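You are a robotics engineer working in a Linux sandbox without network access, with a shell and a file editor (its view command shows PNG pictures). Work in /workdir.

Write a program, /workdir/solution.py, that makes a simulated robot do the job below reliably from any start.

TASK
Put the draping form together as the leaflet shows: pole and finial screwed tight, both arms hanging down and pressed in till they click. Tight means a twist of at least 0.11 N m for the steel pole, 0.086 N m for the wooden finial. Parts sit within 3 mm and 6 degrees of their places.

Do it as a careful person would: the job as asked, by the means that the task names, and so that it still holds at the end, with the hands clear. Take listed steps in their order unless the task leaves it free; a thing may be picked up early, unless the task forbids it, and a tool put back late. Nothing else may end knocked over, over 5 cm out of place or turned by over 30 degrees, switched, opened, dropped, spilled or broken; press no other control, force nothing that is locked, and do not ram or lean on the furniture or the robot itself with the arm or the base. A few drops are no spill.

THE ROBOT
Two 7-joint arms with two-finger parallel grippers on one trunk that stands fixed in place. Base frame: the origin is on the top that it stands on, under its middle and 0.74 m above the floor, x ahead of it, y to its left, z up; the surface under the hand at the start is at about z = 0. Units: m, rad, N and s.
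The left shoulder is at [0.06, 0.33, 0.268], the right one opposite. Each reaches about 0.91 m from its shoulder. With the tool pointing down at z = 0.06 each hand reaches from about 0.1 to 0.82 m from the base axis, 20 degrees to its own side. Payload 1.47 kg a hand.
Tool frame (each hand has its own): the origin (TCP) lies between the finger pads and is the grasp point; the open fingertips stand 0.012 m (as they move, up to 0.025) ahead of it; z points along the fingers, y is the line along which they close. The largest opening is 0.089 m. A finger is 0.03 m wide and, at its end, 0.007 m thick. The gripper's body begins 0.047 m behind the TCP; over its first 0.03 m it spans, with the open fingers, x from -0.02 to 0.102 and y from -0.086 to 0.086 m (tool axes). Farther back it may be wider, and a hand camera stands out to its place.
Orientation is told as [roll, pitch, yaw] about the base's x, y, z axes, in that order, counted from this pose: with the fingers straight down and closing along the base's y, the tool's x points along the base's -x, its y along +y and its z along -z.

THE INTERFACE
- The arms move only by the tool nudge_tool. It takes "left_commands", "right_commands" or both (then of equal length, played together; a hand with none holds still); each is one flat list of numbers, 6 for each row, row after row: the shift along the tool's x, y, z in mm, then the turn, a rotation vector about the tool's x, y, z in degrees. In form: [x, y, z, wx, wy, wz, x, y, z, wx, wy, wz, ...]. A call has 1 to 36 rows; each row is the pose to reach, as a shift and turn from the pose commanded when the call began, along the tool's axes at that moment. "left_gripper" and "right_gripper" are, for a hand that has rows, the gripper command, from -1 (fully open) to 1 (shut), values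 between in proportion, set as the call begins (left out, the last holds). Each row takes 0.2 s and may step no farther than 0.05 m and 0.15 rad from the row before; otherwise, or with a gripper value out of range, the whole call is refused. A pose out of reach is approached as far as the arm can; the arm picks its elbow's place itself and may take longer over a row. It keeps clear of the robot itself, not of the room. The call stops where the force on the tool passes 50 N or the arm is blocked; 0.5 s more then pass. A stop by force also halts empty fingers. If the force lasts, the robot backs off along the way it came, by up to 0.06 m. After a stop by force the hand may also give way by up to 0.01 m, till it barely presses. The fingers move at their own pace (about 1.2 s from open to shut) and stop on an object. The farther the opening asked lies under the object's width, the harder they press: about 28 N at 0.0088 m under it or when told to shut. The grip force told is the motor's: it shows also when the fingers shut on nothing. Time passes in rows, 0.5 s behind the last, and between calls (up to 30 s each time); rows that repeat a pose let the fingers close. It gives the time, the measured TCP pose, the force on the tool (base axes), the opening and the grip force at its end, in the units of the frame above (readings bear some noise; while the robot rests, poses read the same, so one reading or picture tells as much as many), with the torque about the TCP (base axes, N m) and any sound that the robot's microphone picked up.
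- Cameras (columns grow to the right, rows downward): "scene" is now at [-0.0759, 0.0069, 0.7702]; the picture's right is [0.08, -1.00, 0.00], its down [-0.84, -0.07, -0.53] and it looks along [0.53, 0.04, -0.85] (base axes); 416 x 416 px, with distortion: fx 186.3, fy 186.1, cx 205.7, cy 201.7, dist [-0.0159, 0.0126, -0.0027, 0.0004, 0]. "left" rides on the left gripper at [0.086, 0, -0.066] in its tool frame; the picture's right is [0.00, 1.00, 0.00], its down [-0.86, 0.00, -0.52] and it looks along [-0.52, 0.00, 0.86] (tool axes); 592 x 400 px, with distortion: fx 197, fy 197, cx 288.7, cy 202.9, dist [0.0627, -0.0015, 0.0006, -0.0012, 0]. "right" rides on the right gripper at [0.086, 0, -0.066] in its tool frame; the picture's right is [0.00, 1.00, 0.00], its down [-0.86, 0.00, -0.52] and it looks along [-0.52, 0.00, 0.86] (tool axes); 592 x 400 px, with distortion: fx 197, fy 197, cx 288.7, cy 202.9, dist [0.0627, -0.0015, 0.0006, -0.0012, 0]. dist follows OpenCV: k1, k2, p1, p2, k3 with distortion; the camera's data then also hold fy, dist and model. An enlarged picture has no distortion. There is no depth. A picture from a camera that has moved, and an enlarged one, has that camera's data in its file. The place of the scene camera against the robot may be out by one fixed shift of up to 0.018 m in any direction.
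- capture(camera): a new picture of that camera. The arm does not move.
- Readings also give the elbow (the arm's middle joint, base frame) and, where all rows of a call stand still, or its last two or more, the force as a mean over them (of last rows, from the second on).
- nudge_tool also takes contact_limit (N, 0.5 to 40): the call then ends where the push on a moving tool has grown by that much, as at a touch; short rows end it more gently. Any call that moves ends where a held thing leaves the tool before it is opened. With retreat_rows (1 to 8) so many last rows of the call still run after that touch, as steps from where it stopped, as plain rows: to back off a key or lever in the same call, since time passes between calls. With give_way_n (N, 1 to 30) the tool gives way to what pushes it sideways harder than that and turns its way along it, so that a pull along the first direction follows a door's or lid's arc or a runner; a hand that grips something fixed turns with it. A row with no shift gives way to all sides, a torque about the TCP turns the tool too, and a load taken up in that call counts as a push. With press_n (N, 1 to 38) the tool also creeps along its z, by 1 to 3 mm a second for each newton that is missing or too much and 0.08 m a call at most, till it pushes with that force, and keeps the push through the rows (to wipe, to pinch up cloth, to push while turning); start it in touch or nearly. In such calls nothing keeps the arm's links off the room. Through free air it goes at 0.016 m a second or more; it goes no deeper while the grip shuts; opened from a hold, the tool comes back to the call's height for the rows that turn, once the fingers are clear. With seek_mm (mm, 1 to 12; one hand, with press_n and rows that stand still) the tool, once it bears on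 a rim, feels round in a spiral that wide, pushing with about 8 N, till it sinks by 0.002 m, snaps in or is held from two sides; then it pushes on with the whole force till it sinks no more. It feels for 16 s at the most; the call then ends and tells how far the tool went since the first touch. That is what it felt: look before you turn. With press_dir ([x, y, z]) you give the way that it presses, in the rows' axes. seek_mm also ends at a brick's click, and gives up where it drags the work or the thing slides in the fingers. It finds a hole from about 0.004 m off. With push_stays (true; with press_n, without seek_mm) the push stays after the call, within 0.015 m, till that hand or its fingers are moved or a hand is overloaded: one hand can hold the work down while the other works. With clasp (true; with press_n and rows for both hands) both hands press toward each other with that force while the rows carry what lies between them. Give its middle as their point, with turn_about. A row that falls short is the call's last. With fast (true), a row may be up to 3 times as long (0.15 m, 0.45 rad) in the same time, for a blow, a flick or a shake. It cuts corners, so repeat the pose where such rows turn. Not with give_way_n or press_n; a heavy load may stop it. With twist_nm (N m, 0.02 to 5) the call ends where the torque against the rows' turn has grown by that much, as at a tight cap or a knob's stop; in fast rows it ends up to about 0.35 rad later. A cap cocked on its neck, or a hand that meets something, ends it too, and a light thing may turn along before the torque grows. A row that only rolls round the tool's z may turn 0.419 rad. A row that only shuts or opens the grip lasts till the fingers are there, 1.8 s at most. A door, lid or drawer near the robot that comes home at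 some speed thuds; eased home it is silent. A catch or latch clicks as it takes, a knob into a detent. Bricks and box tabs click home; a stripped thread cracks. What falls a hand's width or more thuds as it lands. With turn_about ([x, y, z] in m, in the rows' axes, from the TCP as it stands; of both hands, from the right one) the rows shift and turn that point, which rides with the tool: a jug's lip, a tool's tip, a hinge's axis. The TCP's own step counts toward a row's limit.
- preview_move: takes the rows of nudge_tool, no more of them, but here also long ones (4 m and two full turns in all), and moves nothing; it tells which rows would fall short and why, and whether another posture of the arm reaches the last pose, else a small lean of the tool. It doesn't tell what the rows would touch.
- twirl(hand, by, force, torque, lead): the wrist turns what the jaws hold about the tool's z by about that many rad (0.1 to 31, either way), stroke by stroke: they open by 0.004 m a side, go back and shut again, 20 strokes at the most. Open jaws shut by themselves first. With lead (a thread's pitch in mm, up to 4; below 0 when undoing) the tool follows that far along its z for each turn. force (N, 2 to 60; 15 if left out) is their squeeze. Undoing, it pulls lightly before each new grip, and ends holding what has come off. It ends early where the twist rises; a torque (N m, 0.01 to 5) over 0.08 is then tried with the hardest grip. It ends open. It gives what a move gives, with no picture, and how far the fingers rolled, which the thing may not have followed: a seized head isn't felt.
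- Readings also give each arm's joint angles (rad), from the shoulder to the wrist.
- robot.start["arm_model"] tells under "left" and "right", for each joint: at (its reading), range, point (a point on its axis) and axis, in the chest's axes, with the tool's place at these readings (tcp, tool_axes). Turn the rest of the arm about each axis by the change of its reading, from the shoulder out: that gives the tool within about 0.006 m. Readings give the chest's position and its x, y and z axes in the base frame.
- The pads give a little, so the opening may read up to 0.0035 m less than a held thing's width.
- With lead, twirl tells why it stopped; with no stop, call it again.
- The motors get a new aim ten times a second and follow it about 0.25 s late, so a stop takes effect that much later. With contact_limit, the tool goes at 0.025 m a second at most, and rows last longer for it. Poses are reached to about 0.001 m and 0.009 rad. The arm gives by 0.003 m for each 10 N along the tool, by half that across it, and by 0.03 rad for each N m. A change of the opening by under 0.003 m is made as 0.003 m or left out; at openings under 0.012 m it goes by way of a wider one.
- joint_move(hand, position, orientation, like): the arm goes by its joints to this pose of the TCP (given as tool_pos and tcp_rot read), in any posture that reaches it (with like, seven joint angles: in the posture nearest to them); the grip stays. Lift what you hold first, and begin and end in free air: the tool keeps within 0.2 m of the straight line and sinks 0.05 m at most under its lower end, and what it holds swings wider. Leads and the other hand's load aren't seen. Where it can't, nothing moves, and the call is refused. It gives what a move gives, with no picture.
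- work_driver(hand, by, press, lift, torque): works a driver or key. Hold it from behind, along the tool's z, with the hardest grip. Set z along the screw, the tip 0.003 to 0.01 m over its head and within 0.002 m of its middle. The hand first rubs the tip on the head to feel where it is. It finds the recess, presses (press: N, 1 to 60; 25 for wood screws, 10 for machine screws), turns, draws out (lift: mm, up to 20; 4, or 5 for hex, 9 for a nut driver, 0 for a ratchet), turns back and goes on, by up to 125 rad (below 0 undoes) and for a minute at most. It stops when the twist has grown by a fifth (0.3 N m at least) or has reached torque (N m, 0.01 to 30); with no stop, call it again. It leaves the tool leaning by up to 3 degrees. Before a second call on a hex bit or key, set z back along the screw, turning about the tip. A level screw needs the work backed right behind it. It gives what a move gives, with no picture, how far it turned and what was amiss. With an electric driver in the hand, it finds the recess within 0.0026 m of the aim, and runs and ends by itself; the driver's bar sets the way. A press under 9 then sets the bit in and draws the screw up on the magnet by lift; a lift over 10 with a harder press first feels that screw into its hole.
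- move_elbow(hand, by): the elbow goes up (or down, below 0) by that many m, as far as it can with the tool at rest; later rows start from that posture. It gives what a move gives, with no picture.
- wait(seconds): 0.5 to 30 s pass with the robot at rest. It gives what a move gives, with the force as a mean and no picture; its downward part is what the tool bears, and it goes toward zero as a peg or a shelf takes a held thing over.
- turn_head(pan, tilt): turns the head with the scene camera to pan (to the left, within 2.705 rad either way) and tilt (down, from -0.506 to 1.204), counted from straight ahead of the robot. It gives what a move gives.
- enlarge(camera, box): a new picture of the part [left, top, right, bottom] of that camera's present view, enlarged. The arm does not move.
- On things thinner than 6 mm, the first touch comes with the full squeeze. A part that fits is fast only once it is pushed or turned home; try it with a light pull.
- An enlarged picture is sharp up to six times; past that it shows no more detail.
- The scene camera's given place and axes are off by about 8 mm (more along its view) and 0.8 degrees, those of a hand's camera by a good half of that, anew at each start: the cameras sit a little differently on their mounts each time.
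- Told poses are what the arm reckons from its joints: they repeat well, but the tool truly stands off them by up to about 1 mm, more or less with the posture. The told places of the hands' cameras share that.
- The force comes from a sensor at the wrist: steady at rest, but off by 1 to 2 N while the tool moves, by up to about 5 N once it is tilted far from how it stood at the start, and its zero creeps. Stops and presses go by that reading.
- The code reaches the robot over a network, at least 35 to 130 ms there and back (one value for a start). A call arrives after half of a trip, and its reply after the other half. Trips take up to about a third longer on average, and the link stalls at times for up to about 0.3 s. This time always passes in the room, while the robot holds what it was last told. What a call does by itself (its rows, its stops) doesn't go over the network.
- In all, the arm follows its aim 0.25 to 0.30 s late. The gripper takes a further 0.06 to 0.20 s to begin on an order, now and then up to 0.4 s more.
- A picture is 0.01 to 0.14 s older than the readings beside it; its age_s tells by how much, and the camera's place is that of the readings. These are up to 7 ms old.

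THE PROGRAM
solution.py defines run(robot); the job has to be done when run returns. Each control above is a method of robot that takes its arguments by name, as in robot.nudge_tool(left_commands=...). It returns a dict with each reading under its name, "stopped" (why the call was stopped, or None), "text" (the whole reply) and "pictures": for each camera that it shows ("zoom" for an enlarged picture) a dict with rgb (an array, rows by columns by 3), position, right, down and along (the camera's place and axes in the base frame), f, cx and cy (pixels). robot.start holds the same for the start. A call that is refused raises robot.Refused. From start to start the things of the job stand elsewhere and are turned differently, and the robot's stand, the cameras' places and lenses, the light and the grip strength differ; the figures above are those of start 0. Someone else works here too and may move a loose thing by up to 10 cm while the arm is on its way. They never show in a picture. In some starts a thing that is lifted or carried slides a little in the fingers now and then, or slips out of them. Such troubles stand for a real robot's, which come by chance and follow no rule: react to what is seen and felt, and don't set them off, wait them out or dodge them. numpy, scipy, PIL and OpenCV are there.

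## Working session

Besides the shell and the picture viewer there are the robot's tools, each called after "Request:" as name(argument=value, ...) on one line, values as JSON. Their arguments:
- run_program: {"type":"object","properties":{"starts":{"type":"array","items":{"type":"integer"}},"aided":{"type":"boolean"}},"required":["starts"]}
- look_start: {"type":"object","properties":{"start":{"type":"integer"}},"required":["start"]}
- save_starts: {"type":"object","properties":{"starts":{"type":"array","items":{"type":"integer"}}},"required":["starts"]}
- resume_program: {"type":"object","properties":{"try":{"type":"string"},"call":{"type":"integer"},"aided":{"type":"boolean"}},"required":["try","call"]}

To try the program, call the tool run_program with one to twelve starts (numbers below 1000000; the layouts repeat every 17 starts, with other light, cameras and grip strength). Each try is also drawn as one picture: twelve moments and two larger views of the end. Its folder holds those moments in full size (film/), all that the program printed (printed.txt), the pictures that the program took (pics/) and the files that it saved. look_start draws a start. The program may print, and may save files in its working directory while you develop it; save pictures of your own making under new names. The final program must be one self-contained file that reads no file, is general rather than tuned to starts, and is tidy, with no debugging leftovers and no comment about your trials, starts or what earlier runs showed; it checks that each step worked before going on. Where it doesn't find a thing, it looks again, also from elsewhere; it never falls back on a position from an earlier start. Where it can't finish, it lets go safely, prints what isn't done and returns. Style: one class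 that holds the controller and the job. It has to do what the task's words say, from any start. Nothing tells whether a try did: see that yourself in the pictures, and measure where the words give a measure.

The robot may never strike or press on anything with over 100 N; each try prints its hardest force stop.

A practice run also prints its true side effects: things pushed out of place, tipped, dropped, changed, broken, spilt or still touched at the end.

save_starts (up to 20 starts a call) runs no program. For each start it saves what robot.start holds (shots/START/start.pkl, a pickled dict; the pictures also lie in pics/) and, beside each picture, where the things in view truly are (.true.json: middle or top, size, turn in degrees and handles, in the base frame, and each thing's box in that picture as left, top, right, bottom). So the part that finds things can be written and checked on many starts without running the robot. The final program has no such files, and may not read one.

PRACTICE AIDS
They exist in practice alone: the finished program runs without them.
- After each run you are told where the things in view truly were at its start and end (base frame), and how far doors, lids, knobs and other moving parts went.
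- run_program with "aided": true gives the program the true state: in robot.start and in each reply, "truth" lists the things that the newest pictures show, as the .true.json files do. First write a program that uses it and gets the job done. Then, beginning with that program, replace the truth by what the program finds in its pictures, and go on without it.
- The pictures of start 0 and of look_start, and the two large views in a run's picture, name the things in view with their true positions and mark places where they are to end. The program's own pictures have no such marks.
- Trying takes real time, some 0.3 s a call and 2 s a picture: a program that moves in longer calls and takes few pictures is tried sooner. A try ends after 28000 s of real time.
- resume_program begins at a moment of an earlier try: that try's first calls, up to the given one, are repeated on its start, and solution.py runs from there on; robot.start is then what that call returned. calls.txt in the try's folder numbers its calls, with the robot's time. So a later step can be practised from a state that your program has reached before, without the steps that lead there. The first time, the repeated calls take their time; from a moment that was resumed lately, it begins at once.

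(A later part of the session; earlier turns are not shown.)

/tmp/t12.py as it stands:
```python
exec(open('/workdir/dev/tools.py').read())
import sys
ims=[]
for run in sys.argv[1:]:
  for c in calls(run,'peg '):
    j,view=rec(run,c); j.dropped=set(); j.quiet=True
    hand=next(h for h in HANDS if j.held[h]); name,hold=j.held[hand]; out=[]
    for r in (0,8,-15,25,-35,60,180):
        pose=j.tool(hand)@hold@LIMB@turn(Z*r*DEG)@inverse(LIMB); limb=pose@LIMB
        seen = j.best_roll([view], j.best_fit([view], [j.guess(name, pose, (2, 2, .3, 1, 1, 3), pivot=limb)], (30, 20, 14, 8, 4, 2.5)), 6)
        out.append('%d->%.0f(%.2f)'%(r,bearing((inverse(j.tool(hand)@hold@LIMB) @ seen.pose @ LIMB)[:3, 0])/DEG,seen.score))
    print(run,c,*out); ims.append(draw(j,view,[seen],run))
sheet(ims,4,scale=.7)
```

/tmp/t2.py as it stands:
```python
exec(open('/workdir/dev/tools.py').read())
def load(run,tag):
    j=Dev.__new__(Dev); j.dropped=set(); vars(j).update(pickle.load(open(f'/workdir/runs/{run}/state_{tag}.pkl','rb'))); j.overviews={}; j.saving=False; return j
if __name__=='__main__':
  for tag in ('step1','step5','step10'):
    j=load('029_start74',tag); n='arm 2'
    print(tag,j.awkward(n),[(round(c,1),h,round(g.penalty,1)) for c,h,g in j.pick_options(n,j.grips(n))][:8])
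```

```bash
cd /workdir; cat dev/t12.py; cat dev/off.py; cat dev/ed.py
```

```text
exec(open('dev/off.py').read())
R='060_start121'
cal(R,'left',(27,31,36,40,44,49,54),(.392,-.026)); cal(R,'right',(63,70,73,78,82,87,90),(.392,-.026))
j.on_table=lambda s,m=0: np.ones(len(s),bool)
V=[handpic(R,n,'right',.035) for n in (822,843,845)]
g=j.search(V[0],'arm 2',(.408,-.308,0),.12)[0]; g=j.polish(V[1:],j.loose_guess('arm 2',g.pose)); print(g.score,g.worst,g.count)
ims=[draw(j,V[2],[g],'table')]
v=handpic(R,851,'right',.0215); grasp=shift(0,0,-.075)@v.tools['right']; hold=inverse(grasp)@g.pose
print('hold limb',(hold@LIMB)[:3].round(3))
j.tool=lambda h: v.tools[h]
j.held['right']='arm 2',hold
G=j.slips('right',(0,.004),[0]); b=j.best_fit([v],G); print([(round(x.score,2),x.count) for x in G]); ims.append(draw(j,v,[j.load_guess('right')],'prior')); ims.append(draw(j,v,[b],'fit'))
w=handpic(R,852,'right',.0215)
G=j.slips('right',(0,.008),range(-48,49,8)); b=j.best_fit([w],G)
for x in G: print(round(x.score,2),x.count,round(j.support(x)),round(bearing((x.pose@LIMB)[[0,2],2])/DEG),(x.pose@LIMB)[:3,3].round(3))
ims.append(draw(j,w,[b],'wide'))
cv2.imwrite('/tmp/a.png',np.vstack([np.hstack(ims[:2]),np.hstack(ims[2:])]))
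pickle.dump((j.mounts,hold),open('/tmp/h121.pkl','wb'))
exec(open('/tmp/t2.py').read().split("if __name__")[0])
import json,glob,os
j=load('051_start109','step3'); j.quiet=True; j.things={}; j.held=dict(left=None,right=None); j.mounts={k:np.eye(4) for k in j.mounts}; j.dropped=set()
def pic(run,n,cam,opening=.089,kind='zoom'):
    b=f'/workdir/runs/{run}/pics/{int(n):03d}_{kind}'
    p=json.load(open(b+'.json')); p['rgb']=cv2.imread(b+'.png')[:,:,::-1].copy()
    v=j.view_of(cam,p); v.balls=[np.array([(0,0,-5.)]),np.array([.01])]; v.tools={h:shift(0,0,-5) for h in HANDS}
    v.openings[cam]=opening
    return v
def listing(run,a,b):
    for f in sorted(glob.glob(f'/workdir/runs/{run}/pics/*_zoom.json'),key=lambda f:int(os.path.basename(f).split('_')[0])):
        n=int(os.path.basename(f).split('_')[0]); p=json.load(open(f))
        if a<=n<=b: print(n,p['position'],np.round(p['along'],2),p['f'],p['cx'],p['cy'])
def handpic(run,n,cam,opening=.089):
    v=pic(run,n,cam,opening); v.tools[cam]=v.told@inverse(HAND_CAMERA); return v
def cal(run,cam,ns,xy):
    V=[handpic(run,n,cam) for n in ns]; g=j.guess('foot',shift(*xy,0),(8,8,.2,0,0,0)); j.fit(V,[g],(40,30,20,14,8,4,2.5),camera=cam)
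    print('cal',cam,round(g.score,2),g.pose[:3,3],j.mounts[cam][:3,3]/MM,rotation_vector(j.mounts[cam])/DEG)
def sub(path, old, new, count=1):
    path='/workdir/src/'+path if '/' not in path else path
    s=open(path).read()
    assert old in s, (path, old)
    open(path,'w').write(s.replace(old,new) if count==0 else s.replace(old,new,count))
def cut(path, start, end, new):
    path='/workdir/src/'+path if '/' not in path else path
    s=open(path).read()
    a=s.index(start); b=s.index(end,a) if end else len(s)
    open(path,'w').write(s[:a]+new+s[b:])
```

```bash
cd /workdir; cat src/00_head.py src/05_shapes.py src/07_parts.py src/10_class.py
```

```text
"""Puts the draping form together: pole, pincushion, cage, torso, neck plate, finial and both arms."""
from types import SimpleNamespace

import cv2
import numpy as np
from scipy import ndimage
from scipy.spatial.transform import Rotation

HANDS = ('left', 'right')
OTHER = {'left': 'right', 'right': 'left'}
X, Y, Z = np.eye(3)
DEG = np.pi / 180
MM = 1e-3
FULL_OPENING = 0.089
PLAY = 0.012


# Poses are 4 x 4 matrices; lengths are in metres and angles in radians.

def unit(vector):
    vector = np.asarray(vector, float)
    return vector / np.maximum(np.linalg.norm(vector, axis=-1, keepdims=True), 1e-12)


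def shift(*offset):
    pose = np.eye(4)
    pose[:3, 3] = offset[0] if len(offset) == 1 else offset
    return pose


def turn(rotation_vector):
    pose = np.eye(4)
    pose[:3, :3] = Rotation.from_rotvec(np.array(rotation_vector, float)).as_matrix()
    return pose


def frame(origin, z_axis, y_hint):
    """The pose with this origin and z axis whose y axis lies nearest to the hint."""
    pose = shift(origin)
    pose[:3, 2] = unit(z_axis)
    pose[:3, 0] = unit(np.cross(y_hint, pose[:3, 2]))
    pose[:3, 1] = np.cross(pose[:3, 2], pose[:3, 0])
    return pose


def inverse(pose):
    return np.linalg.inv(pose)


def place(pose, points):
    return np.asarray(points, float) @ pose[:3, :3].T + pose[:3, 3]


def rotation_vector(pose):
    return Rotation.from_matrix(pose[..., :3, :3]).as_rotvec()


def heading(angle):
    return np.array([np.cos(angle), np.sin(angle), 0.0])


def bearing(vector):
    return float(np.arctan2(vector[1], vector[0]))


def roll_pitch_yaw(pose):
    yaw = bearing(pose[:3, 0])
    rest = turn(-Z * yaw) @ pose
    return [bearing((rest[1, 1], -rest[1, 2])), bearing((rest[0, 0], -rest[2, 0])), yaw]


def angle_between(first, second):
    return float(np.arccos(np.clip(unit(first) @ unit(second), -1, 1)))


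def blend(first, second, share):
    """The pose that share of the straight way from the first pose to the second."""
    step = inverse(first) @ second
    return first @ shift(step[:3, 3] * share) @ turn(rotation_vector(step) * share)


def cylinder(low, high, radius, pose=np.eye(4)):
    """A solid for collision checks: its pose, half sizes and the rounding of its upright edges."""
    return pose @ shift(0, 0, (low + high) / 2), (0, 0, (high - low) / 2), radius


def box(low, high, pose=np.eye(4)):
    low, high = np.array(low, float), np.array(high, float)
    return pose @ shift((low + high) / 2), tuple((high - low) / 2), 0


def fingertip_reach(opening):
    """How far the fingertips stand ahead of the TCP; they swing forward as they close."""
    return 0.012 + 0.055 * (np.sqrt(1 - ((opening / 2 - 0.009) / 0.055) ** 2) - 0.764)


FINGERS_DOWN = np.diag([-1.0, 1.0, -1.0, 1.0])
HAND_CAMERA = frame((0.086, 0, -0.066), (-0.5183, 0, 0.8552), (-0.8552, 0, -0.5183))

# The right arm as balls (link, x, y, z, radius), stretched upward and counted from its shoulder.
ARM_BALLS = np.array([
    (0, 0, 0, -.24, .064), (0, 0, 0, -.16, .052), (1, 0, 0, -.08, .052), (1, 0, 0, 0, .06), (1, 0, .05, 0, .055),
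    (2, 0, .097, 0, .058), (2, 0, .097, .06, .052), (2, 0, .095, .125, .056), (2, 0, .05, .135, .048),
    (2, 0, 0, .15, .052), (3, .005, 0, .22, .05), (3, .0525, 0, .293, .058), (4, .0525, -.075, .293, .056),
    (4, .015, -.08, .345, .05), (4, -.025, -.07, .39, .053), (4, -.025, 0, .41, .052), (5, -.025, 0, .47, .048),
    (5, -.025, -.005, .525, .048), (5, -.025, -.05, .575, .041), (5, -.025, -.06, .6355, .042),
    (6, -.025, 0, .6355, .047), (6, -.065, 0, .655, .05), (6, -.101, 0, .635, .047), (6, -.101, 0, .69, .045)])

# The gripper's body, camera and fittings as balls (x, y, z, radius) in the tool frame.
HAND_BALLS = np.array(
    [(0, y, -.067, .027) for y in (-.028, 0, .028)] + [(0, y, -.098, .033) for y in (-.022, .022)]
    + [(0, y, -.132, .038) for y in (-.014, .014)] + [(0, y, -.165, .04) for y in (-.012, .012)]
    + [(.091, 0, -.08, .019), (.07, 0, -.096, .011), (.05, 0, -.11, .012)]
    + [(-.044, y, z, .015) for y in (-.008, .008) for z in (-.088, -.107)])

# The post that carries the head.
POST = [cylinder(0, .09, .055), box((-.16, -.036, .08), (.062, .036, .11)),
        box((-.018, -.018, 0), (.018, .018, .66), shift(0, 0, .1) @ turn(-Y * 13.5 * DEG)),
        box((-.22, -.08, .68), (-.04, .08, .86))]



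def loft(rings, crease=30 * DEG):
    """A skin over closed rings of points: its triangles, and its edges with the normals on either side."""
    rings = np.asarray(rings, float)
    after = np.roll(rings, -1, axis=1)
    normals = unit(np.cross(after[1:] - rings[:-1], rings[1:] - after[:-1]))
    triangles = np.concatenate([np.stack([rings[:-1], after[:-1], after[1:]], 2),
                                np.stack([rings[:-1], after[1:], rings[1:]], 2)]).reshape(-1, 3, 3)
    edges = np.concatenate([np.stack([rings[1:-1], after[1:-1], normals[:-1], normals[1:]], 2),
                            np.stack([rings[:-1], rings[1:], np.roll(normals, 1, axis=1), normals], 2)]).reshape(-1, 4, 3)
    return SimpleNamespace(triangles=triangles, edges=edges,
                           sharp=(edges[:, 2] * edges[:, 3]).sum(axis=1) < np.cos(crease))


def lathe(profile, pose=np.eye(4), sides=32, crease=30 * DEG):
    """A turned shape from (radius, height) pairs in mm, listed from the bottom outward and up."""
    angles = np.arange(sides) * 2 * np.pi / sides
    return loft([place(pose, np.c_[radius * np.cos(angles), radius * np.sin(angles), np.full(sides, height)] * MM)
                 for radius, height in profile], crease)


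def slab(low, high, pose=np.eye(4)):
    """A box between two corners given in mm."""
    corners = np.array([(low[0], low[1]), (high[0], low[1]), (high[0], high[1]), (low[0], high[1])], float)
    middle = np.tile(corners.mean(axis=0), (4, 1))
    return loft([place(pose, np.c_[ring, np.full(4, height)] * MM)
                 for ring, height in ((middle, low[2]), (corners, low[2]), (corners, high[2]), (middle, high[2]))])


def joined(*skins):
    return SimpleNamespace(**{field: np.concatenate([getattr(skin, field) for skin in skins])
                              for field in ('triangles', 'edges', 'sharp')})


def moved(skin, pose):
    edges = np.concatenate([place(pose, skin.edges[:, :2]), skin.edges[:, 2:] @ pose[:3, :3].T], axis=1)
    return SimpleNamespace(triangles=place(pose, skin.triangles), edges=edges, sharp=skin.sharp)


def rod(start, end, radius):
    start, end = np.array(start, float), np.array(end, float)
    length = np.linalg.norm(end - start)
    return lathe([(radius, 0), (radius, length)], frame(start * MM, end - start, (.3, 1, 0)), sides=6, crease=np.pi)


def hoop(radius, height, across, upward, sides=32):
    angles = np.arange(10) * np.pi / 4
    return lathe(np.c_[radius + across * np.cos(angles), height + upward * np.sin(angles)], sides=sides, crease=np.pi)


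def torso_body():
    """The torso's skin: oval sections with the bust on the side of -y."""
    angles = np.arange(36) * np.pi / 18
    rings = []
    for z, width, depth in (
            (0, 0, 0), (0, 55.8, 39.4), (20, 57.7, 40.7), (40, 54.2, 37.9), (60, 48.1, 33.3), (85, 39.8, 27.1),
            (100, 40.1, 27.8), (120, 44.5, 31), (131, 46.9, 32.6), (142, 48.8, 34.2), (153, 50.2, 34.9),
            (165, 51.7, 32.9), (185, 52.3, 26.4), (200, 50.8, 21.5), (209, 39, 18.6), (215, 24.6, 18.4),
            (221, 18, 17.9), (230, 17.3, 17.3), (245.3, 17, 17), (245.3, 0, 0)):
        x, y = width * np.cos(angles), depth * np.sin(angles)
        bust = 12.6 * np.exp(-((np.abs(x) - 20.2) / 14.75) ** 2 - ((z - 142.7) / 17.55) ** 2)
        rings.append(np.c_[x, y - bust * (y < 0), np.full(len(x), z)] * MM)
    return loft(rings, 50 * DEG)


def circle_of_balls(count, distance, height, radius):
    return [(*(distance * heading(2 * np.pi * index / count) + height * Z), radius) for index in range(count)]


def part(skins, solids, balls=(), colour='steel', grain=3, rests=(np.eye(4),), period=360):
    """A thing: its looks, its solids for keeping clear of it, and balls round it for when it is carried.

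    The grain is how finely it is searched for, in mm. It can come to rest in the attitudes of rests, and
    upright it looks the same again after a turn by the period, in degrees."""
    skin = joined(*skins)
    points = np.unique(skin.triangles.reshape(-1, 3).round(4), axis=0)
    first, second, third = skin.triangles.transpose(1, 0, 2)
    areas = np.linalg.norm(np.cross(second - first, third - first), axis=1)
    random = np.random.default_rng(0)
    chosen = skin.triangles[random.choice(len(areas), 48, p=areas / areas.sum())]
    middle = (points.min(axis=0) + points.max(axis=0)) / 2
    return SimpleNamespace(
        skin=skin, solids=solids, balls=balls, colour=colour, grain=grain * MM, rests=rests, period=period * DEG,
        points=points, middle=middle, radius=np.linalg.norm(points - middle, axis=1).max(),
        samples=np.einsum('nk,nka->na', random.dirichlet((1, 1, 1), 48), chosen))


def tipped(*angles):
    return [turn(Y * angle * DEG) for angle in angles]


# Colours as the logarithms of red over green, blue over green and green, less those of the table; and their spreads.
COLOURS = {
    'table': ((0, 0, -.1), (.055, .035, .45)), 'linen': ((.21, -.28, .1), (.11, .06, .45)),
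    'paper': ((.21, -.14, .35), (.055, .04, .3)), 'wood': ((.47, -.36, -.55), (.12, .14, .55)),
    'brass': ((.44, -1.15, -.1), (.14, .28, .7)), 'velvet': ((1.05, 0, -.85), (.25, .13, .5)),
    'iron': ((.15, -.1, -1), (.07, .06, .4)), 'steel': ((.1, -.06, -.4), (.1, .07, .7))}

TABLE_SIZE = np.array([1.4, 0.85])
LEAN = shift(0, -.0965, .007) @ turn(-X * 30 * DEG)
SOCKETS = [turn(Z * side) @ frame((.064, 0, .186), -X, Y) for side in (0, np.pi)]
LIMB = shift(0, 0, -.0129) @ turn(Y * 86.8 * DEG)
PARTS = {
    'foot': part(
        [lathe([(0, 0), (69.5, 0), (69.5, 6.5), (46.3, 13.6), (20.6, 18.4), (18.3, 22.2), (15.1, 29.7), (0, 29.7)],
               sides=48, crease=50 * DEG), lathe([(4, 29.7), (4, 39), (3, 42.5), (0, 42.5)], sides=16, crease=50 * DEG)],
        [cylinder(0, .012, .07), cylinder(0, .018, .05), cylinder(0, .043, .02)], colour='iron', grain=5, period=0),
    'pole': part(
        [lathe([(0, 0), (12.4, 0), (12.4, 15), (7.5, 15), (7.5, 124.5), (5, 124.5), (5, 202.8), (3.5, 205.3), (0, 205.3)],
               sides=24, crease=50 * DEG)],
        [cylinder(0, .015, .0125), cylinder(0, .125, .0075), cylinder(0, .206, .005)],
        [(0, 0, .01, .014)] + [(0, 0, z, .009) for z in np.arange(.035, .2, .02)], rests=tipped(0, 92.3), period=0),
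    'ring': part(
        [lathe([(9, 7), (9, 0), (27.1, 0), (27.1, 7), (9, 7)]), hoop(18.1, 13.4, 9.4, 10.9)],
        [cylinder(0, .024, .0275)], circle_of_balls(8, .016, .012, .013), 'velvet', rests=tipped(0, 86.5, 180), period=0),
    'cage': part(
        [lathe([(5.6, 70), (5.6, 62.2), (12.1, 62.2), (12.1, 78), (6.8, 78), (5.6, 76.8), (5.6, 70)],
               sides=24, crease=40 * DEG),
         hoop(46.6, 57.5, 2, 2), hoop(56.8, 1.9, 2, 2)]
        + [rod(inner * heading(angle) + high * Z, outer * heading(angle) + low * Z, 1.9)
           for angle in np.arange(6) * np.pi / 3
           for inner, high, outer, low in ((11, 66.2, 46.6, 57.5), (46.6, 57.5, 56.8, 1.9))],
        [cylinder(0, .03, .059), cylinder(0, .062, .053), cylinder(0, .078, .0125)],
        circle_of_balls(10, .041, .014, .02) + circle_of_balls(8, .033, .046, .02), period=60),
    'plate': part(
        [lathe([(3.5, 4), (3.5, 0), (18.6, 0), (16.5, 8.3), (15.8, 9), (4.1, 9), (3.5, 8.4), (3.5, 4)], crease=35 * DEG)],
        [cylinder(0, .009, .0187)], circle_of_balls(6, .012, .005, .008), 'brass', 2, tipped(0, 180), 0),
    'finial': part(
        [lathe([(3.4, 8), (3.4, 1), (4.1, 0), (9, 0), (9.6, .6), (7, 10.1), (12, 16), (13.55, 23.1), (11.6, 31.1),
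                (7, 35.5), (3.85, 38.6), (2, 41.3), (0, 41.8)], crease=42 * DEG)],
        [cylinder(0, .042, .007), cylinder(0, .01, .0096), cylinder(.014, .034, .0136)],
        [(0, 0, .006, .011), (0, 0, .025, .017)], 'wood', 2, tipped(0, 80, 133), 0),
    'torso': part(
        [torso_body(), lathe([(2.9, 245.3), (2.9, 260.5), (1.6, 262), (0, 262)], sides=12, crease=60 * DEG)]
        + [lathe([(0, 8), (4.25, 8), (4.25, 1), (5, 0), (13.6, 0), (14.2, 2), (16.5, 8), (16.5, 22)], socket)
           for socket in SOCKETS],
        [(shift(0, 0, .03), (.017, 0, .03), .041), (shift(0, 0, .09), (.014, 0, .03), .033),
         (shift(0, -.005, .145), (.014, 0, .027), .041), (shift(0, 0, .191), (.042, 0, .02), .028),
         cylinder(.2, .246, .0185), cylinder(.24, .262, .003)],
        [(x, 0, z, radius) for side in (-1, 1) for x, z, radius in (
            (side * .02, .04, .042), (side * .012, .09, .033), (side * .015, .14, .045), (side * .04, .187, .03))]
        + [(0, 0, .232, .023)] + [(1.7 * x, y, z, r) for x, y, z, r in circle_of_balls(8, .024, .014, .018)],
        'linen', 6, [turn(X * angle * DEG) for angle in (0, -92.5, 88.4)]),
    'arm': part(
        [lathe([(0, -169), (6.85, -169), (9.6, -130), (10.75, -105), (10.5, -85), (12.05, -45), (13.2, -15), (13.4, 2),
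                (12.8, 5.5), (11.5, 9), (7.9, 13.2), (4.3, 15.2), (0, 15.9)], LIMB, sides=24, crease=50 * DEG),
         lathe([(10.8, -4.1), (10.8, 0), (4, 0), (4, 7.7), (2.8, 9.1), (0, 9.1)], sides=20, crease=50 * DEG)],
        [cylinder(-.085, .016, .0133, LIMB), cylinder(-.169, -.085, .011, LIMB), cylinder(-.004, .009, .006)],
        [(*place(LIMB, (0, 0, z)), .014) for z in np.linspace(-.16, .003, 9)] + [(0, 0, .003, .008)], 'linen', 5,
        [turn(Y * -2.1 * DEG) @ turn(X * roll * DEG) @ turn(Y * 3.2 * DEG) for roll in (-30, 30)]),
    'block': part([slab((-60, -35, 0), (60, 35, 16))],
                  [box((-.06, -.035, 0), (.06, .035, .0145)), box((-.04, -.01, 0), (.045, .01, .03))],
                  colour='wood', grain=4, period=180),
    'leaflet': part([slab((-210, 0, 0), (210, 4, 297), LEAN), slab((-210, -90, 0), (210, 96, 3))],
                    [box((-.215, -.008, -.01), (.215, .02, .3), LEAN), box((-.215, -.02, 0), (.215, .1, .13))],
                    colour='paper', grain=14),
    'outline': SimpleNamespace(solids=[cylinder(0, .39, .072), cylinder(0, .47, .02)]),
}
THINGS = ('foot', 'leaflet', 'torso', 'block', 'pole', 'cage', 'ring', 'finial', 'plate', 'arm 1', 'arm 2')
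ORDER = ('pole', 'ring', 'cage', 'torso', 'plate', 'finial', 'arm 1', 'arm 2')
TOP_HEAVY = ('pole', 'torso')
VANTAGES = (('scene', None), ('left', (.2, .08, 0)), ('left', (.25, .32, 0)), ('left', (.45, .1, 0)),
            ('right', (.2, -.15, 0)), ('right', (.45, -.25, 0)))

# Where a part that lies on its side is held to tip it up: height along its axis, width, and depth behind the fingertips.
TIPPING = {'finial': (.023, .027, .006), 'pole': (.08, .015, .005), 'ring': (.012, .054, .008), 'plate': (.004, .036, .005),
           'torso': (.245, .037, .01)}

AROUND = np.arange(24) * np.pi / 12


def grip(height, width, depth, tilt=0, aside=0, turns=AROUND, penalty=0, at=np.eye(4), moves=()):
    """Ways to hold a thing, from all the sides in turns, at a point that lies depth behind the fingertips.

    The hand leans by tilt, camera up if that is positive; aside moves the point along the pads to their lower edge.
    Moves are changes of pose that the hand has to be able to make from there."""
    tool = shift(0, 0, height) @ FINGERS_DOWN @ turn(Y * tilt * DEG) @ shift(
        aside * np.sign(tilt), 0, depth - fingertip_reach(width))
    return SimpleNamespace(tools=np.array([at @ turn(Z * angle) @ tool for angle in turns]), width=width, penalty=penalty,
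                           moves=moves)


GRIPS = {
    'pole': [grip(.2053, .010, .038)],
    'collar': [grip(.0105, .025, .005, tilt, .009) for tilt in (-42, -52, 60, 72)],
    'ring': [grip(.012, .054, .006, -41, .006), grip(.012, .054, .006, 61, .004)],
    'cage': [grip(.0735, .024, .0045, tilt, .008, AROUND[::4]) for tilt in (35, -35, 50)],
    'torso': [grip(.2453, .034, .022)] + [grip(.235, .034, .010, tilt, .004, penalty=1) for tilt in (30, -30)],
    'plate': [grip(.009, .036, .0075)] + [grip(.0045, .036, .001, tilt, .011, penalty=8) for tilt in (25, -25, 40, -40)],
    'finial': [grip(.023, .027, .015)],
    'stop': [grip(.187, 0, 0, side * tilt, -.015 * (tilt < 90), [np.pi * (side < 0)],
                  at=turn(Z * angle) @ shift(.049, 0, 0))
             for tilt in (50, 70, 90) for side in (1, -1) for angle in AROUND if abs(np.sin(angle)) > 0.7],
    'neck': [grip(.2453 - abs(tilt) * 6e-5, .037, .011, tilt, turns=np.array([-90, 90]) * DEG + skew * DEG,
                  penalty=abs(skew) / 15)
             for tilt in (0, 30, -30, 55, -55, 80, -80) for skew in (0, 15, -15, 30, -30)],
    'shoulder': [grip(-.003, .026, .007, side * tilt, -.005 * np.cos(tilt * DEG), [np.pi * (side < 0)], (90 - tilt) / 20,
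                      at=frame((0, 0, -.0129), X, Y)) for tilt in (90, 70, 50) for side in (1, -1)],
    'limb': [grip(0, .023, .008, turns=[0], at=shift(place(LIMB, (0, 0, -.08))))],
}

# For a disc that lies upside down: how one hand picks it up, and how the other takes it over from the far side.
TURNOVERS = {'ring': (grip(.012, .054, .009, at=shift(0, 0, .024) @ turn(X * np.pi)),
                      grip(.012, .054, .009, turns=[np.pi / 2])),
             'plate': (grip(.009, .036, .0075, at=shift(0, 0, .009) @ turn(X * np.pi)),
                       grip(.009, .036, .0075, turns=[np.pi / 2]))}

POLE_SHOULDER = 0.1095
THREADS = {'pole': 0.0034, 'finial': 0.006}

# For each part of the stack: what it sits on and how high, and how far above its seat it meets that part's tip.
SEATS = {'pole': ('foot', .030, .0125), 'ring': ('pole', .015, .1903), 'cage': ('pole', .0623, .0808),
         'torso': ('pole', .1403, .065), 'plate': ('torso', .2453, .0167), 'finial': ('torso', .2543, .0077)}



class Setback(Exception):
    """A step did not work out as it should."""


class DrapingFormJob:
    """Sees, plans and moves both arms to put the draping form together."""

    def __init__(self, robot):
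        self.robot = robot
        self.now = {key: value for key, value in robot.start.items() if key != 'pictures'}
        self.random = np.random.default_rng(0)
        self.arms = {hand: self.read_arm(hand) for hand in HANDS}
        self.aims = {hand: self.tool(hand) for hand in HANDS}
        self.mounts = {camera: np.eye(4) for camera in (*HANDS, 'scene')}
        self.lenses = dict(robot.start['pictures'])
        self.things = {}
        self.form = ['foot']
        self.held = {hand: None for hand in HANDS}
        self.girths = {hand: 0.0 for hand in HANDS}
        self.table = np.eye(4)
        self.walls = []
        self.lost = set()
        self.dropped = set()
        self.overviews = {}
        self.hints = {hand: self.joints(hand) for hand in HANDS}
        self.pressing = None
        self.trim = np.zeros(3)
        self.berths = {hand: (self.tool(hand), self.joints(hand)) for hand in HANDS}
        self.shunned = {hand: [] for hand in HANDS}

    def note(self, *words):
        pass

    @staticmethod
    def kind(name):
        return PARTS[name.split()[0]]
```

```bash
cd /workdir; cat src/30_vision.py
```

```text
    # ---- Pictures ----

    def view_of(self, camera, picture):
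        """A picture without distortion, with the camera's pose and the state of both hands."""
        fx, fy = picture['f'], picture.get('fy', picture['f'])
        lens = np.array([[fx, 0, picture['cx']], [0, fy, picture['cy']], [0, 0, 1]])
        rgb = np.asarray(picture['rgb'])
        if picture.get('dist') is not None:
            rgb = cv2.undistort(rgb, lens, np.array(picture['dist'], float))
        return SimpleNamespace(
            camera=camera, rgb=rgb, lens=lens, told=frame(picture['position'], picture['along'], picture['down']),
            tools={hand: self.tool(hand) for hand in HANDS}, openings={hand: self.opening(hand) for hand in HANDS},
            balls=self.robot_balls(camera))

    def robot_balls(self, camera):
        """Centres and radii of the balls round as much of the robot as can block this camera's view."""
        balls = [self.standing_balls(hand, balls=HAND_BALLS[:0 if hand == camera else None]) for hand in HANDS]
        balls.append((np.array([(0, 0, .04), (.03, 0, .09), (-.01, 0, .14)]), np.array([.058, .045, .04])))
        return [np.concatenate(field) for field in zip(*balls)]

    def capture(self, camera):
        self.lenses[camera] = self.call('capture', camera=camera)['pictures'][camera]
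        return self.view_of(camera, self.lenses[camera])

    def eye(self, view):
        return view.told @ self.mounts[view.camera]

    @staticmethod
    def pixels(lens, points):
        """Where points given in the camera's frame appear."""
        return (points @ lens.T)[..., :2] / np.maximum(points[..., 2:], 1e-4)

    def zoom(self, camera, points, margin=0.008):
        """An enlarged picture that holds these points."""
        start = self.lenses[camera]
        told = (frame(start['position'], start['along'], start['down']) if camera == 'scene'
                else self.tool(camera) @ HAND_CAMERA)
        seen = place(inverse(told @ self.mounts[camera]), np.reshape(points, (-1, 3)))
        spots = start['f'] * seen[:, :2] / np.maximum(seen[:, 2:], 0.01) + (start['cx'], start['cy'])
        size = np.array(np.shape(start['rgb'])[1::-1])
        span = np.ptp(spots, axis=0) + 2 * margin * start['f'] / max(seen[:, 2].mean(), 0.05)
        half = size * np.clip((span / size).max(), 1 / 6, 0.9) / 2
        middle = np.clip((spots.min(axis=0) + spots.max(axis=0)) / 2, half, size - half)
        corners = np.rint(np.r_[middle - half, middle + half]).astype(int).tolist()
        return self.view_of(camera, self.call('enlarge', camera=camera, box=corners)['pictures']['zoom'])

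    def panorama(self, camera, points, scale):
        """A picture that holds these points, enlarged by the scale and pieced together from as many tiles as that takes."""
        whole = self.capture(camera)
        size = np.array(whole.rgb.shape[1::-1])
        spots = self.pixels(whole.lens, place(inverse(self.eye(whole)), points))
        low, high = np.clip([spots.min(axis=0), spots.max(axis=0)], 0, size).astype(int)
        lens = np.diag([scale, scale, 1.0]) @ (whole.lens - np.outer((*low, 0), Z))
        canvas = tuple(((high - low) * scale).astype(int).tolist())
        rgb = cv2.warpPerspective(whole.rgb, lens @ inverse(whole.lens), canvas)
        tile = (size / scale).astype(int)
        counts = np.ceil((high - low) / (tile - 3)).astype(int)
        for left in np.linspace(low[0], high[0] - tile[0], counts[0]):
            for top in np.linspace(low[1], high[1] - tile[1], counts[1]):
                corner = np.clip((left, top), 0, size - tile).astype(int)
                piece = self.view_of(camera, self.call(
                    'enlarge', camera=camera, box=np.r_[corner, corner + tile].tolist())['pictures']['zoom'])
                warp = lens @ whole.told[:3, :3].T @ piece.told[:3, :3] @ inverse(piece.lens)
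                cv2.warpPerspective(piece.rgb, warp, canvas, rgb, borderMode=cv2.BORDER_TRANSPARENT)
        whole.rgb, whole.lens = rgb, lens
        return whole

    # ---- Fitting shapes to pictures ----

    @staticmethod
    def hidden(points, triangles, slack=0.8 * MM):
        """Which points, given in the camera's frame, lie behind one of the triangles."""
        first, second, third = triangles.transpose(1, 0, 2)
        sides = np.stack([np.cross(first, second), np.cross(second, third), np.cross(third, first)])
        volume = (sides[0] * third).sum(axis=1)
        sides, volume = sides[:, volume < -1e-14], volume[volume < -1e-14]
        ranges = np.linalg.norm(points, axis=1, keepdims=True)
        shares = (points / ranges) @ sides.transpose(0, 2, 1)
        return ((shares.max(axis=0) < 0) & (shares.sum(axis=0) * (ranges - slack) < volume)).any(axis=1)

    def behind_robot(self, view, points):
        """Which points, given in the camera's frame, lie behind the robot's arms."""
        centres = place(inverse(self.eye(view)), view.balls[0])
        ranges = np.linalg.norm(points, axis=1, keepdims=True)
        along = (points / ranges) @ centres.T
        return (((centres ** 2).sum(axis=1) - along ** 2 < view.balls[1] ** 2) & (along > 0) & (along < ranges)).any(axis=1)

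    def outline(self, view, skin, pose, screens=(), spacing=5):
        """Points along the visible edges of a skin whose pose is given in the camera's frame.

        Gives the edge and the share along it for each point, and the edge's normal in the picture."""
        edges = skin.edges
        sight = place(inverse(pose), np.zeros(3)) - edges[:, :2].mean(axis=1)
        facing = np.einsum('eka,ea->ek', edges[:, 2:], unit(sight))
        ends = place(pose, edges[:, :2])
        chosen = np.flatnonzero(((facing[:, 0] * facing[:, 1] < 0) | (skin.sharp & (facing.min(axis=1) > 0.12)))
                                & (ends[:, :, 2].min(axis=1) > 0.02))
        spots = self.pixels(view.lens, ends[chosen])
        lengths = np.minimum(np.linalg.norm(spots[:, 1] - spots[:, 0], axis=1), 2000)
        marks = np.arange(spacing / 2, lengths.sum(), spacing)
        index = np.searchsorted(np.cumsum(lengths), marks)
        edge, share = chosen[index], 1 - (np.cumsum(lengths)[index] - marks) / lengths[index]
        normals = unit(spots[index, 1] - spots[index, 0])[:, ::-1] * (1, -1)
        points = ends[edge, 0] + share[:, None] * (ends[edge, 1] - ends[edge, 0])
        at = self.pixels(view.lens, points)
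        keep = np.flatnonzero(((at > 4) & (at < np.array(view.rgb.shape[1::-1]) - 5)).all(axis=1))
        keep = keep[~self.hidden(points[keep], np.concatenate([place(pose, skin.triangles), *screens]))
                    & ~self.behind_robot(view, points[keep])]
        return edge[keep], share[keep], normals[keep]

    @staticmethod
    def slopes(view, blur):
        """The picture's colour gradients at one scale."""
        cache = view.__dict__.setdefault('slopes', {})
        if blur not in cache:
            smooth = cv2.GaussianBlur(np.sqrt(view.rgb.astype(np.float32)), (0, 0), blur)
            cache[blur] = [cv2.Sobel(smooth, cv2.CV_32F, 1 - axis, axis, scale=blur / 8) for axis in range(2)]
        return cache[blur]

    def contrast(self, view, spots, normals, blur):
        """How sharply the colour changes along the normals at these places (points by tries by 2)."""
        spots = spots.astype(np.float32)
        across, down = (cv2.remap(slope, spots[..., 0], spots[..., 1], cv2.INTER_LINEAR)
                        for slope in self.slopes(view, blur))
        return np.linalg.norm(across * normals[:, None, :1] + down * normals[:, None, 1:], axis=2)

    def find_edges(self, view, spots, normals, reach):
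        """For each place, the way along its normal to the best edge within reach, and that edge's weight."""
        steps = np.arange(-reach - 1, reach + 1.1, 0.5)
        strength = self.contrast(view, spots[:, None] + steps[:, None] * normals[:, None], normals,
                                 1.0 if reach < 8 else 1.6)
        left, middle, right = strength[:, :-2], strength[:, 1:-1], strength[:, 2:]
        merit = np.sqrt(middle) * ((middle >= left) & (middle > right)) * np.exp(-(steps[1:-1] / reach) ** 2)
        pick = np.arange(len(spots)), merit.argmax(axis=1)
        offset = 0.25 * (right - left)[pick] / np.maximum((2 * middle - left - right)[pick], 1e-6)
        weight = np.clip((middle[pick] - 0.05) / 0.15, 0, 1) * (merit[pick] > 0)
        return steps[1:-1][pick[1]] + np.clip(offset, -0.25, 0.25), weight

    def screens(self, view, without=()):
        """Triangles, in the camera's frame, of both grippers and of all known things but those named."""
        inward = inverse(self.eye(view))
        loads = {load[0]: view.tools[hand] @ load[1] for hand, load in self.held.items() if load}
        triangles = [place(inward @ pose, self.kind(name).skin.triangles)
                     for name, pose in {**self.things, **loads}.items() if pose is not None and name not in without]
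        for hand in HANDS:
            half, tip = view.openings[hand] / 2 / MM, fingertip_reach(view.openings[hand]) / MM
            skins = [slab((-23, -52, -160), (23, 52, -46))] + [
                slab(low, high, turn(Z * angle)) for angle in (0, np.pi) for low, high in (
                    ((-16.5, half - 1, tip - 45), (16.5, half + 8.5, tip + 1.2)),
                    ((-16.5, half, tip - 45), (16.5, half + 16, tip - 8)),
                    ((-15, half * 0.4, -60), (15, half + 30, tip - 40)))]
            triangles.append(place(inward @ view.tools[hand], joined(*skins).triangles))
        return triangles

    def guess(self, name, pose, spread, hand=None, pivot=None):
        """A thing to be fitted. Its pose is in the base frame, or in the tool frame of the hand that holds it.

        The spread tells how far it may be off: along the pivot's axes in mm, and about them in degrees."""
        kind = self.kind(name)
        return SimpleNamespace(names=[name], skin=kind.skin, pose=pose, hand=hand, score=0.0, worst=0.0, count=0,
                               credit=1.0, spread=np.array(spread) * np.repeat((MM, DEG), 3),
                               pivot=shift(place(pose, kind.middle)) if pivot is None else pivot)

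    def joint_guess(self, things, spread):
        """Several things, given with their poses, to be fitted as one; the guess has the pose of the first."""
        name, pose = next(iter(things.items()))
        guess = self.guess(name, pose, spread)
        guess.names = list(things)
        guess.skin = joined(*[moved(self.kind(name).skin, inverse(pose) @ things[name]) for name in things])
        return guess

    def fit(self, views, guesses, reaches=(14, 8, 4, 2.5), camera=None):
        """Moves the guesses, and the named camera on its mount, until their outlines lie on the pictures' edges.

        Each guess gets its new pose and, as its score, the share of its outline that has an edge under it;
        worst is that share in the picture that agrees least."""
        spread = np.concatenate([guess.spread for guess in guesses]
                                + [np.repeat((5 * MM, 0.6 * DEG), 3) * (camera is not None)])
        free = np.flatnonzero(spread > 0)
        state = np.zeros(len(free))
        screens = [self.screens(view, [name for guess in guesses for name in guess.names]) for view in views]

        def unpack(state):
            full = np.zeros(len(spread))
            full[free] = state * spread[free]
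            moves = [shift(move[:3]) @ turn(move[3:]) for move in full.reshape(-1, 6)]
            poses = [guess.pivot @ move @ inverse(guess.pivot) @ guess.pose for guess, move in zip(guesses, moves)]
            inward = [inverse(self.eye(view) @ moves[-1] if view.camera == camera else self.eye(view)) for view in views]
            return poses, moves[-1], [[eye @ (view.tools[guess.hand] @ pose if guess.hand else pose)
                                       for guess, pose in zip(guesses, poses)] for view, eye in zip(views, inward)]

        def misses(state):
            seen = unpack(state)[2]
            return np.concatenate([(self.pixels(views[v].lens, place(seen[v][g], points)) * normals).sum(axis=1) - goal
                                   for v, g, points, normals, goal in marks])

        for reach in reaches:
            marks, weights = [], []
            for v, (view, poses) in enumerate(zip(views, unpack(state)[2])):
                bodies = [place(pose, guess.skin.triangles) for guess, pose in zip(guesses, poses)]
                for g, guess in enumerate(guesses):
                    others = bodies[:g] + bodies[g + 1:] + screens[v]
                    edge, share, normals = self.outline(view, guess.skin, poses[g], others)
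                    if len(edge):
                        ends = guess.skin.edges[edge]
                        points = ends[:, 0] + share[:, None] * (ends[:, 1] - ends[:, 0])
                        spots = self.pixels(view.lens, place(poses[g], points))
                        offset, weight = self.find_edges(view, spots, normals, reach)
                        marks.append((v, g, points, normals, (spots * normals).sum(axis=1) + offset))
                        weights.append(weight)
            if not marks:
                return
            weights = np.concatenate(weights)
            for _ in range(4):
                miss = misses(state)
                jacobian = np.array([misses(state + 1e-3 * step) - miss for step in np.eye(len(free))]).T / 1e-3
                trust = 0.2 * weights / (1 + (miss / (0.3 * reach)) ** 2) ** 2
                state -= np.linalg.solve(jacobian.T @ (trust[:, None] * jacobian) + np.eye(len(free)),
                                         jacobian.T @ (trust * miss) + state)
        hits = np.split(weights * (np.abs(misses(state)) < 1.5), np.cumsum([len(mark[2]) for mark in marks])[:-1])
        poses, mount, _ = unpack(state)
        for g, guess in enumerate(guesses):
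            own = [part for part, mark in zip(hits, marks) if mark[1] == g]
            guess.pose, guess.count = poses[g], sum(map(len, own))
            guess.score = sum(map(np.sum, own)) / max(guess.count, 1)
            guess.worst = min([part.mean() for part in own if len(part) > 20], default=guess.score)
        if camera is not None:
            self.mounts[camera] = self.mounts[camera] @ mount

    def best_fit(self, views, guesses, reaches=(20, 14, 8, 4, 2.5)):
        """Fits rival guesses one by one and gives the one that the most edges speak for."""
        for guess in guesses:
            self.fit(views, [guess], reaches)
        return max(guesses, key=self.support)

    @staticmethod
    def support(guess):
        return guess.credit * guess.count * (guess.score - 0.35)

    def best_roll(self, views, guess, lead):
        """A fitted guess for an arm, or one rolled about its limb if that has this lead in support."""
        limbs = [guess.pose @ LIMB @ turn(Z * angle) for angle in np.arange(0, 360, 6) * DEG]
        rolled = [self.guess(guess.names[0], limb @ inverse(LIMB), (1, 1, 1, .5, .5, 4), guess.hand, limb)
                  for limb in limbs]
        rival = self.best_fit(views, rolled, (14, 8, 4, 2.5))
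        self.note('roll', self.support(guess), self.support(rival), rotation_vector(inverse(guess.pose @ LIMB) @ rival.pose @ LIMB) / DEG)
        return rival if self.support(rival) > self.support(guess) + lead else guess

    def polish(self, views, guess):
        """Fits a guess closely. An arm looks much the same on whichever side it lies, and the torso from the back
        much as from the front, so all of these are tried."""
        turns = [(turn(Z * angle), 1) for angle in (0, np.pi)[:1 + (guess.names[0] == 'torso')]]
        if guess.names[0].startswith('arm'):
            roll = bearing((guess.pose @ LIMB)[2, :2] * (-1, 1))
            turns = [(LIMB @ turn(Z * (side * DEG - roll)) @ inverse(LIMB), 1 if abs(side) < 90 else 0.87)
                     for side in (-90, -40, -25, 25, 40, 90)]
        rivals = [SimpleNamespace(**{**vars(guess), 'pose': guess.pose @ change, 'credit': credit})
                  for change, credit in turns]
        return self.best_fit(views, rivals, (30, 20, 14, 8, 4, 2.5))

    # ---- Looking ----

    @staticmethod
    def lookouts(target, distances, elevations, azimuths, rolls=(0, np.pi)):
        """Tool poses from which the hand's camera faces the target."""
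        poses = []
        for distance in distances:
            for elevation in elevations:
                for azimuth in azimuths:
                    along = heading(azimuth) * np.cos(elevation) - Z * np.sin(elevation)
                    up = heading(azimuth) * np.sin(elevation) + Z * np.cos(elevation)
                    camera = frame(target - distance * along, along, up)
                    poses += [camera @ turn(Z * roll) @ inverse(HAND_CAMERA) for roll in rolls]
        return np.array(poses)

    def obstruction(self, hand, tools, target, radius, ignoring=()):
        """For each tool pose, how much stands between the hand's camera and a ball round the target."""
        eyes = (tools @ HAND_CAMERA)[:, :3, 3]
        shares = np.linspace(0.05, 0.97, 20)
        points = eyes[:, None] + shares[:, None] * (target - eyes)[:, None]
        scenery = self.scenery()
        clear = self.distances(points, scenery)[:, :, ~np.isin(scenery.names, ('table', 'unseen', *ignoring))].min(axis=2)
        balls = self.hand_balls(self.opening(OTHER[hand]))[0]
        centres, radii, _ = self.arm_balls(OTHER[hand], self.joints(OTHER[hand])[None], balls)
        clear = np.minimum(clear, (self.gaps(points, centres[0]) - radii).min(axis=2))
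        return np.where(clear.min(axis=1) > 0, np.maximum(1 - clear / (radius * shares), 0).sum(axis=1), np.inf)

    def move_camera(self, hand, target, radius, lookouts, ignoring, penalties=0):
        """Takes the hand's camera to the best of the lookouts; tells whether any was within reach."""
        penalties = penalties + 8 * self.obstruction(hand, lookouts, target, min(radius / 2, 0.03), ignoring)
        lookouts, penalties = lookouts[np.isfinite(penalties)], penalties[np.isfinite(penalties)]
        if not len(lookouts) or self.go_to_best(hand, lookouts[:, None], [self.situation(hand)], penalties) is None:
            return False
        self.rest(hand)
        return True

    def look_at(self, hand, target, radius, *choices):
        """The hand's picture of a target from the best of some lookouts, or None."""
        return self.zoom(hand, target, radius) if self.move_camera(hand, target, radius, *choices) else None

    def look_from_near(self, target, size, margin, ignoring, across=None, elevations=(45, 60, 75)):
        """A free hand's picture of a target, or None; with across, from about a quarter turn round from that view."""
        lookouts = self.lookouts(target, (size + 0.17, size + 0.25, size + 0.36), np.array(elevations) * DEG, AROUND)
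        eyes = lookouts @ HAND_CAMERA
        penalties = 8 * np.linalg.norm(eyes[:, :3, 3] - target, axis=1)
        if across is not None:
            penalties += 8 * (eyes[:, :3, 2] @ across.told[:3, 2]) ** 2
        for hand in sorted(HANDS, key=lambda hand: np.linalg.norm(self.arms[hand].points[0] - target)):
            if self.held[hand] is None:
                self.park(OTHER[hand])
                view = self.look_at(hand, target, size + margin, lookouts, ignoring, penalties)
                if view is not None:
                    return view
        return None

    def calibrate(self, hand):
        """Finds how the hand's camera really sits on its mount, from pictures of the foot all round."""
        self.park(OTHER[hand])
        target, views = place(self.things['foot'], (0, 0, .02)), []
        for distance, elevation, azimuth in ((.24, 65, 0), (.24, 65, 90), (.24, 65, 180), (.24, 65, 270),
                                             (.19, 30, 300), (.19, 30, 60), (.15, 50, 180)):
            lookouts = self.lookouts(target, [distance], [elevation * DEG, (elevation + 12) * DEG],
                                     (azimuth + np.arange(-40, 41, 10)) * DEG, rolls=[0])
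            views.append(self.look_at(hand, target, .08, lookouts, ['foot']))
        views = [view for view in views if view is not None]
        self.mounts[hand] = np.eye(4)
        foot = self.guess('foot', self.things['foot'], (8, 8, .2, 0, 0, 0))
        self.fit(views, [foot], (40, 30, 20, 14, 8, 4, 2.5), camera=hand)
        self.note('calibrated', hand, len(views), foot.score, foot.pose[:3, 3], self.mounts[hand][:3, 3] / MM, rotation_vector(self.mounts[hand]) / DEG)
        if foot.score < 0.6 or len(views) < 3:
            self.mounts[hand] = np.eye(4)
            raise Setback(f'the {hand} camera could not be checked against the foot')
        self.things['foot'] = foot.pose
```

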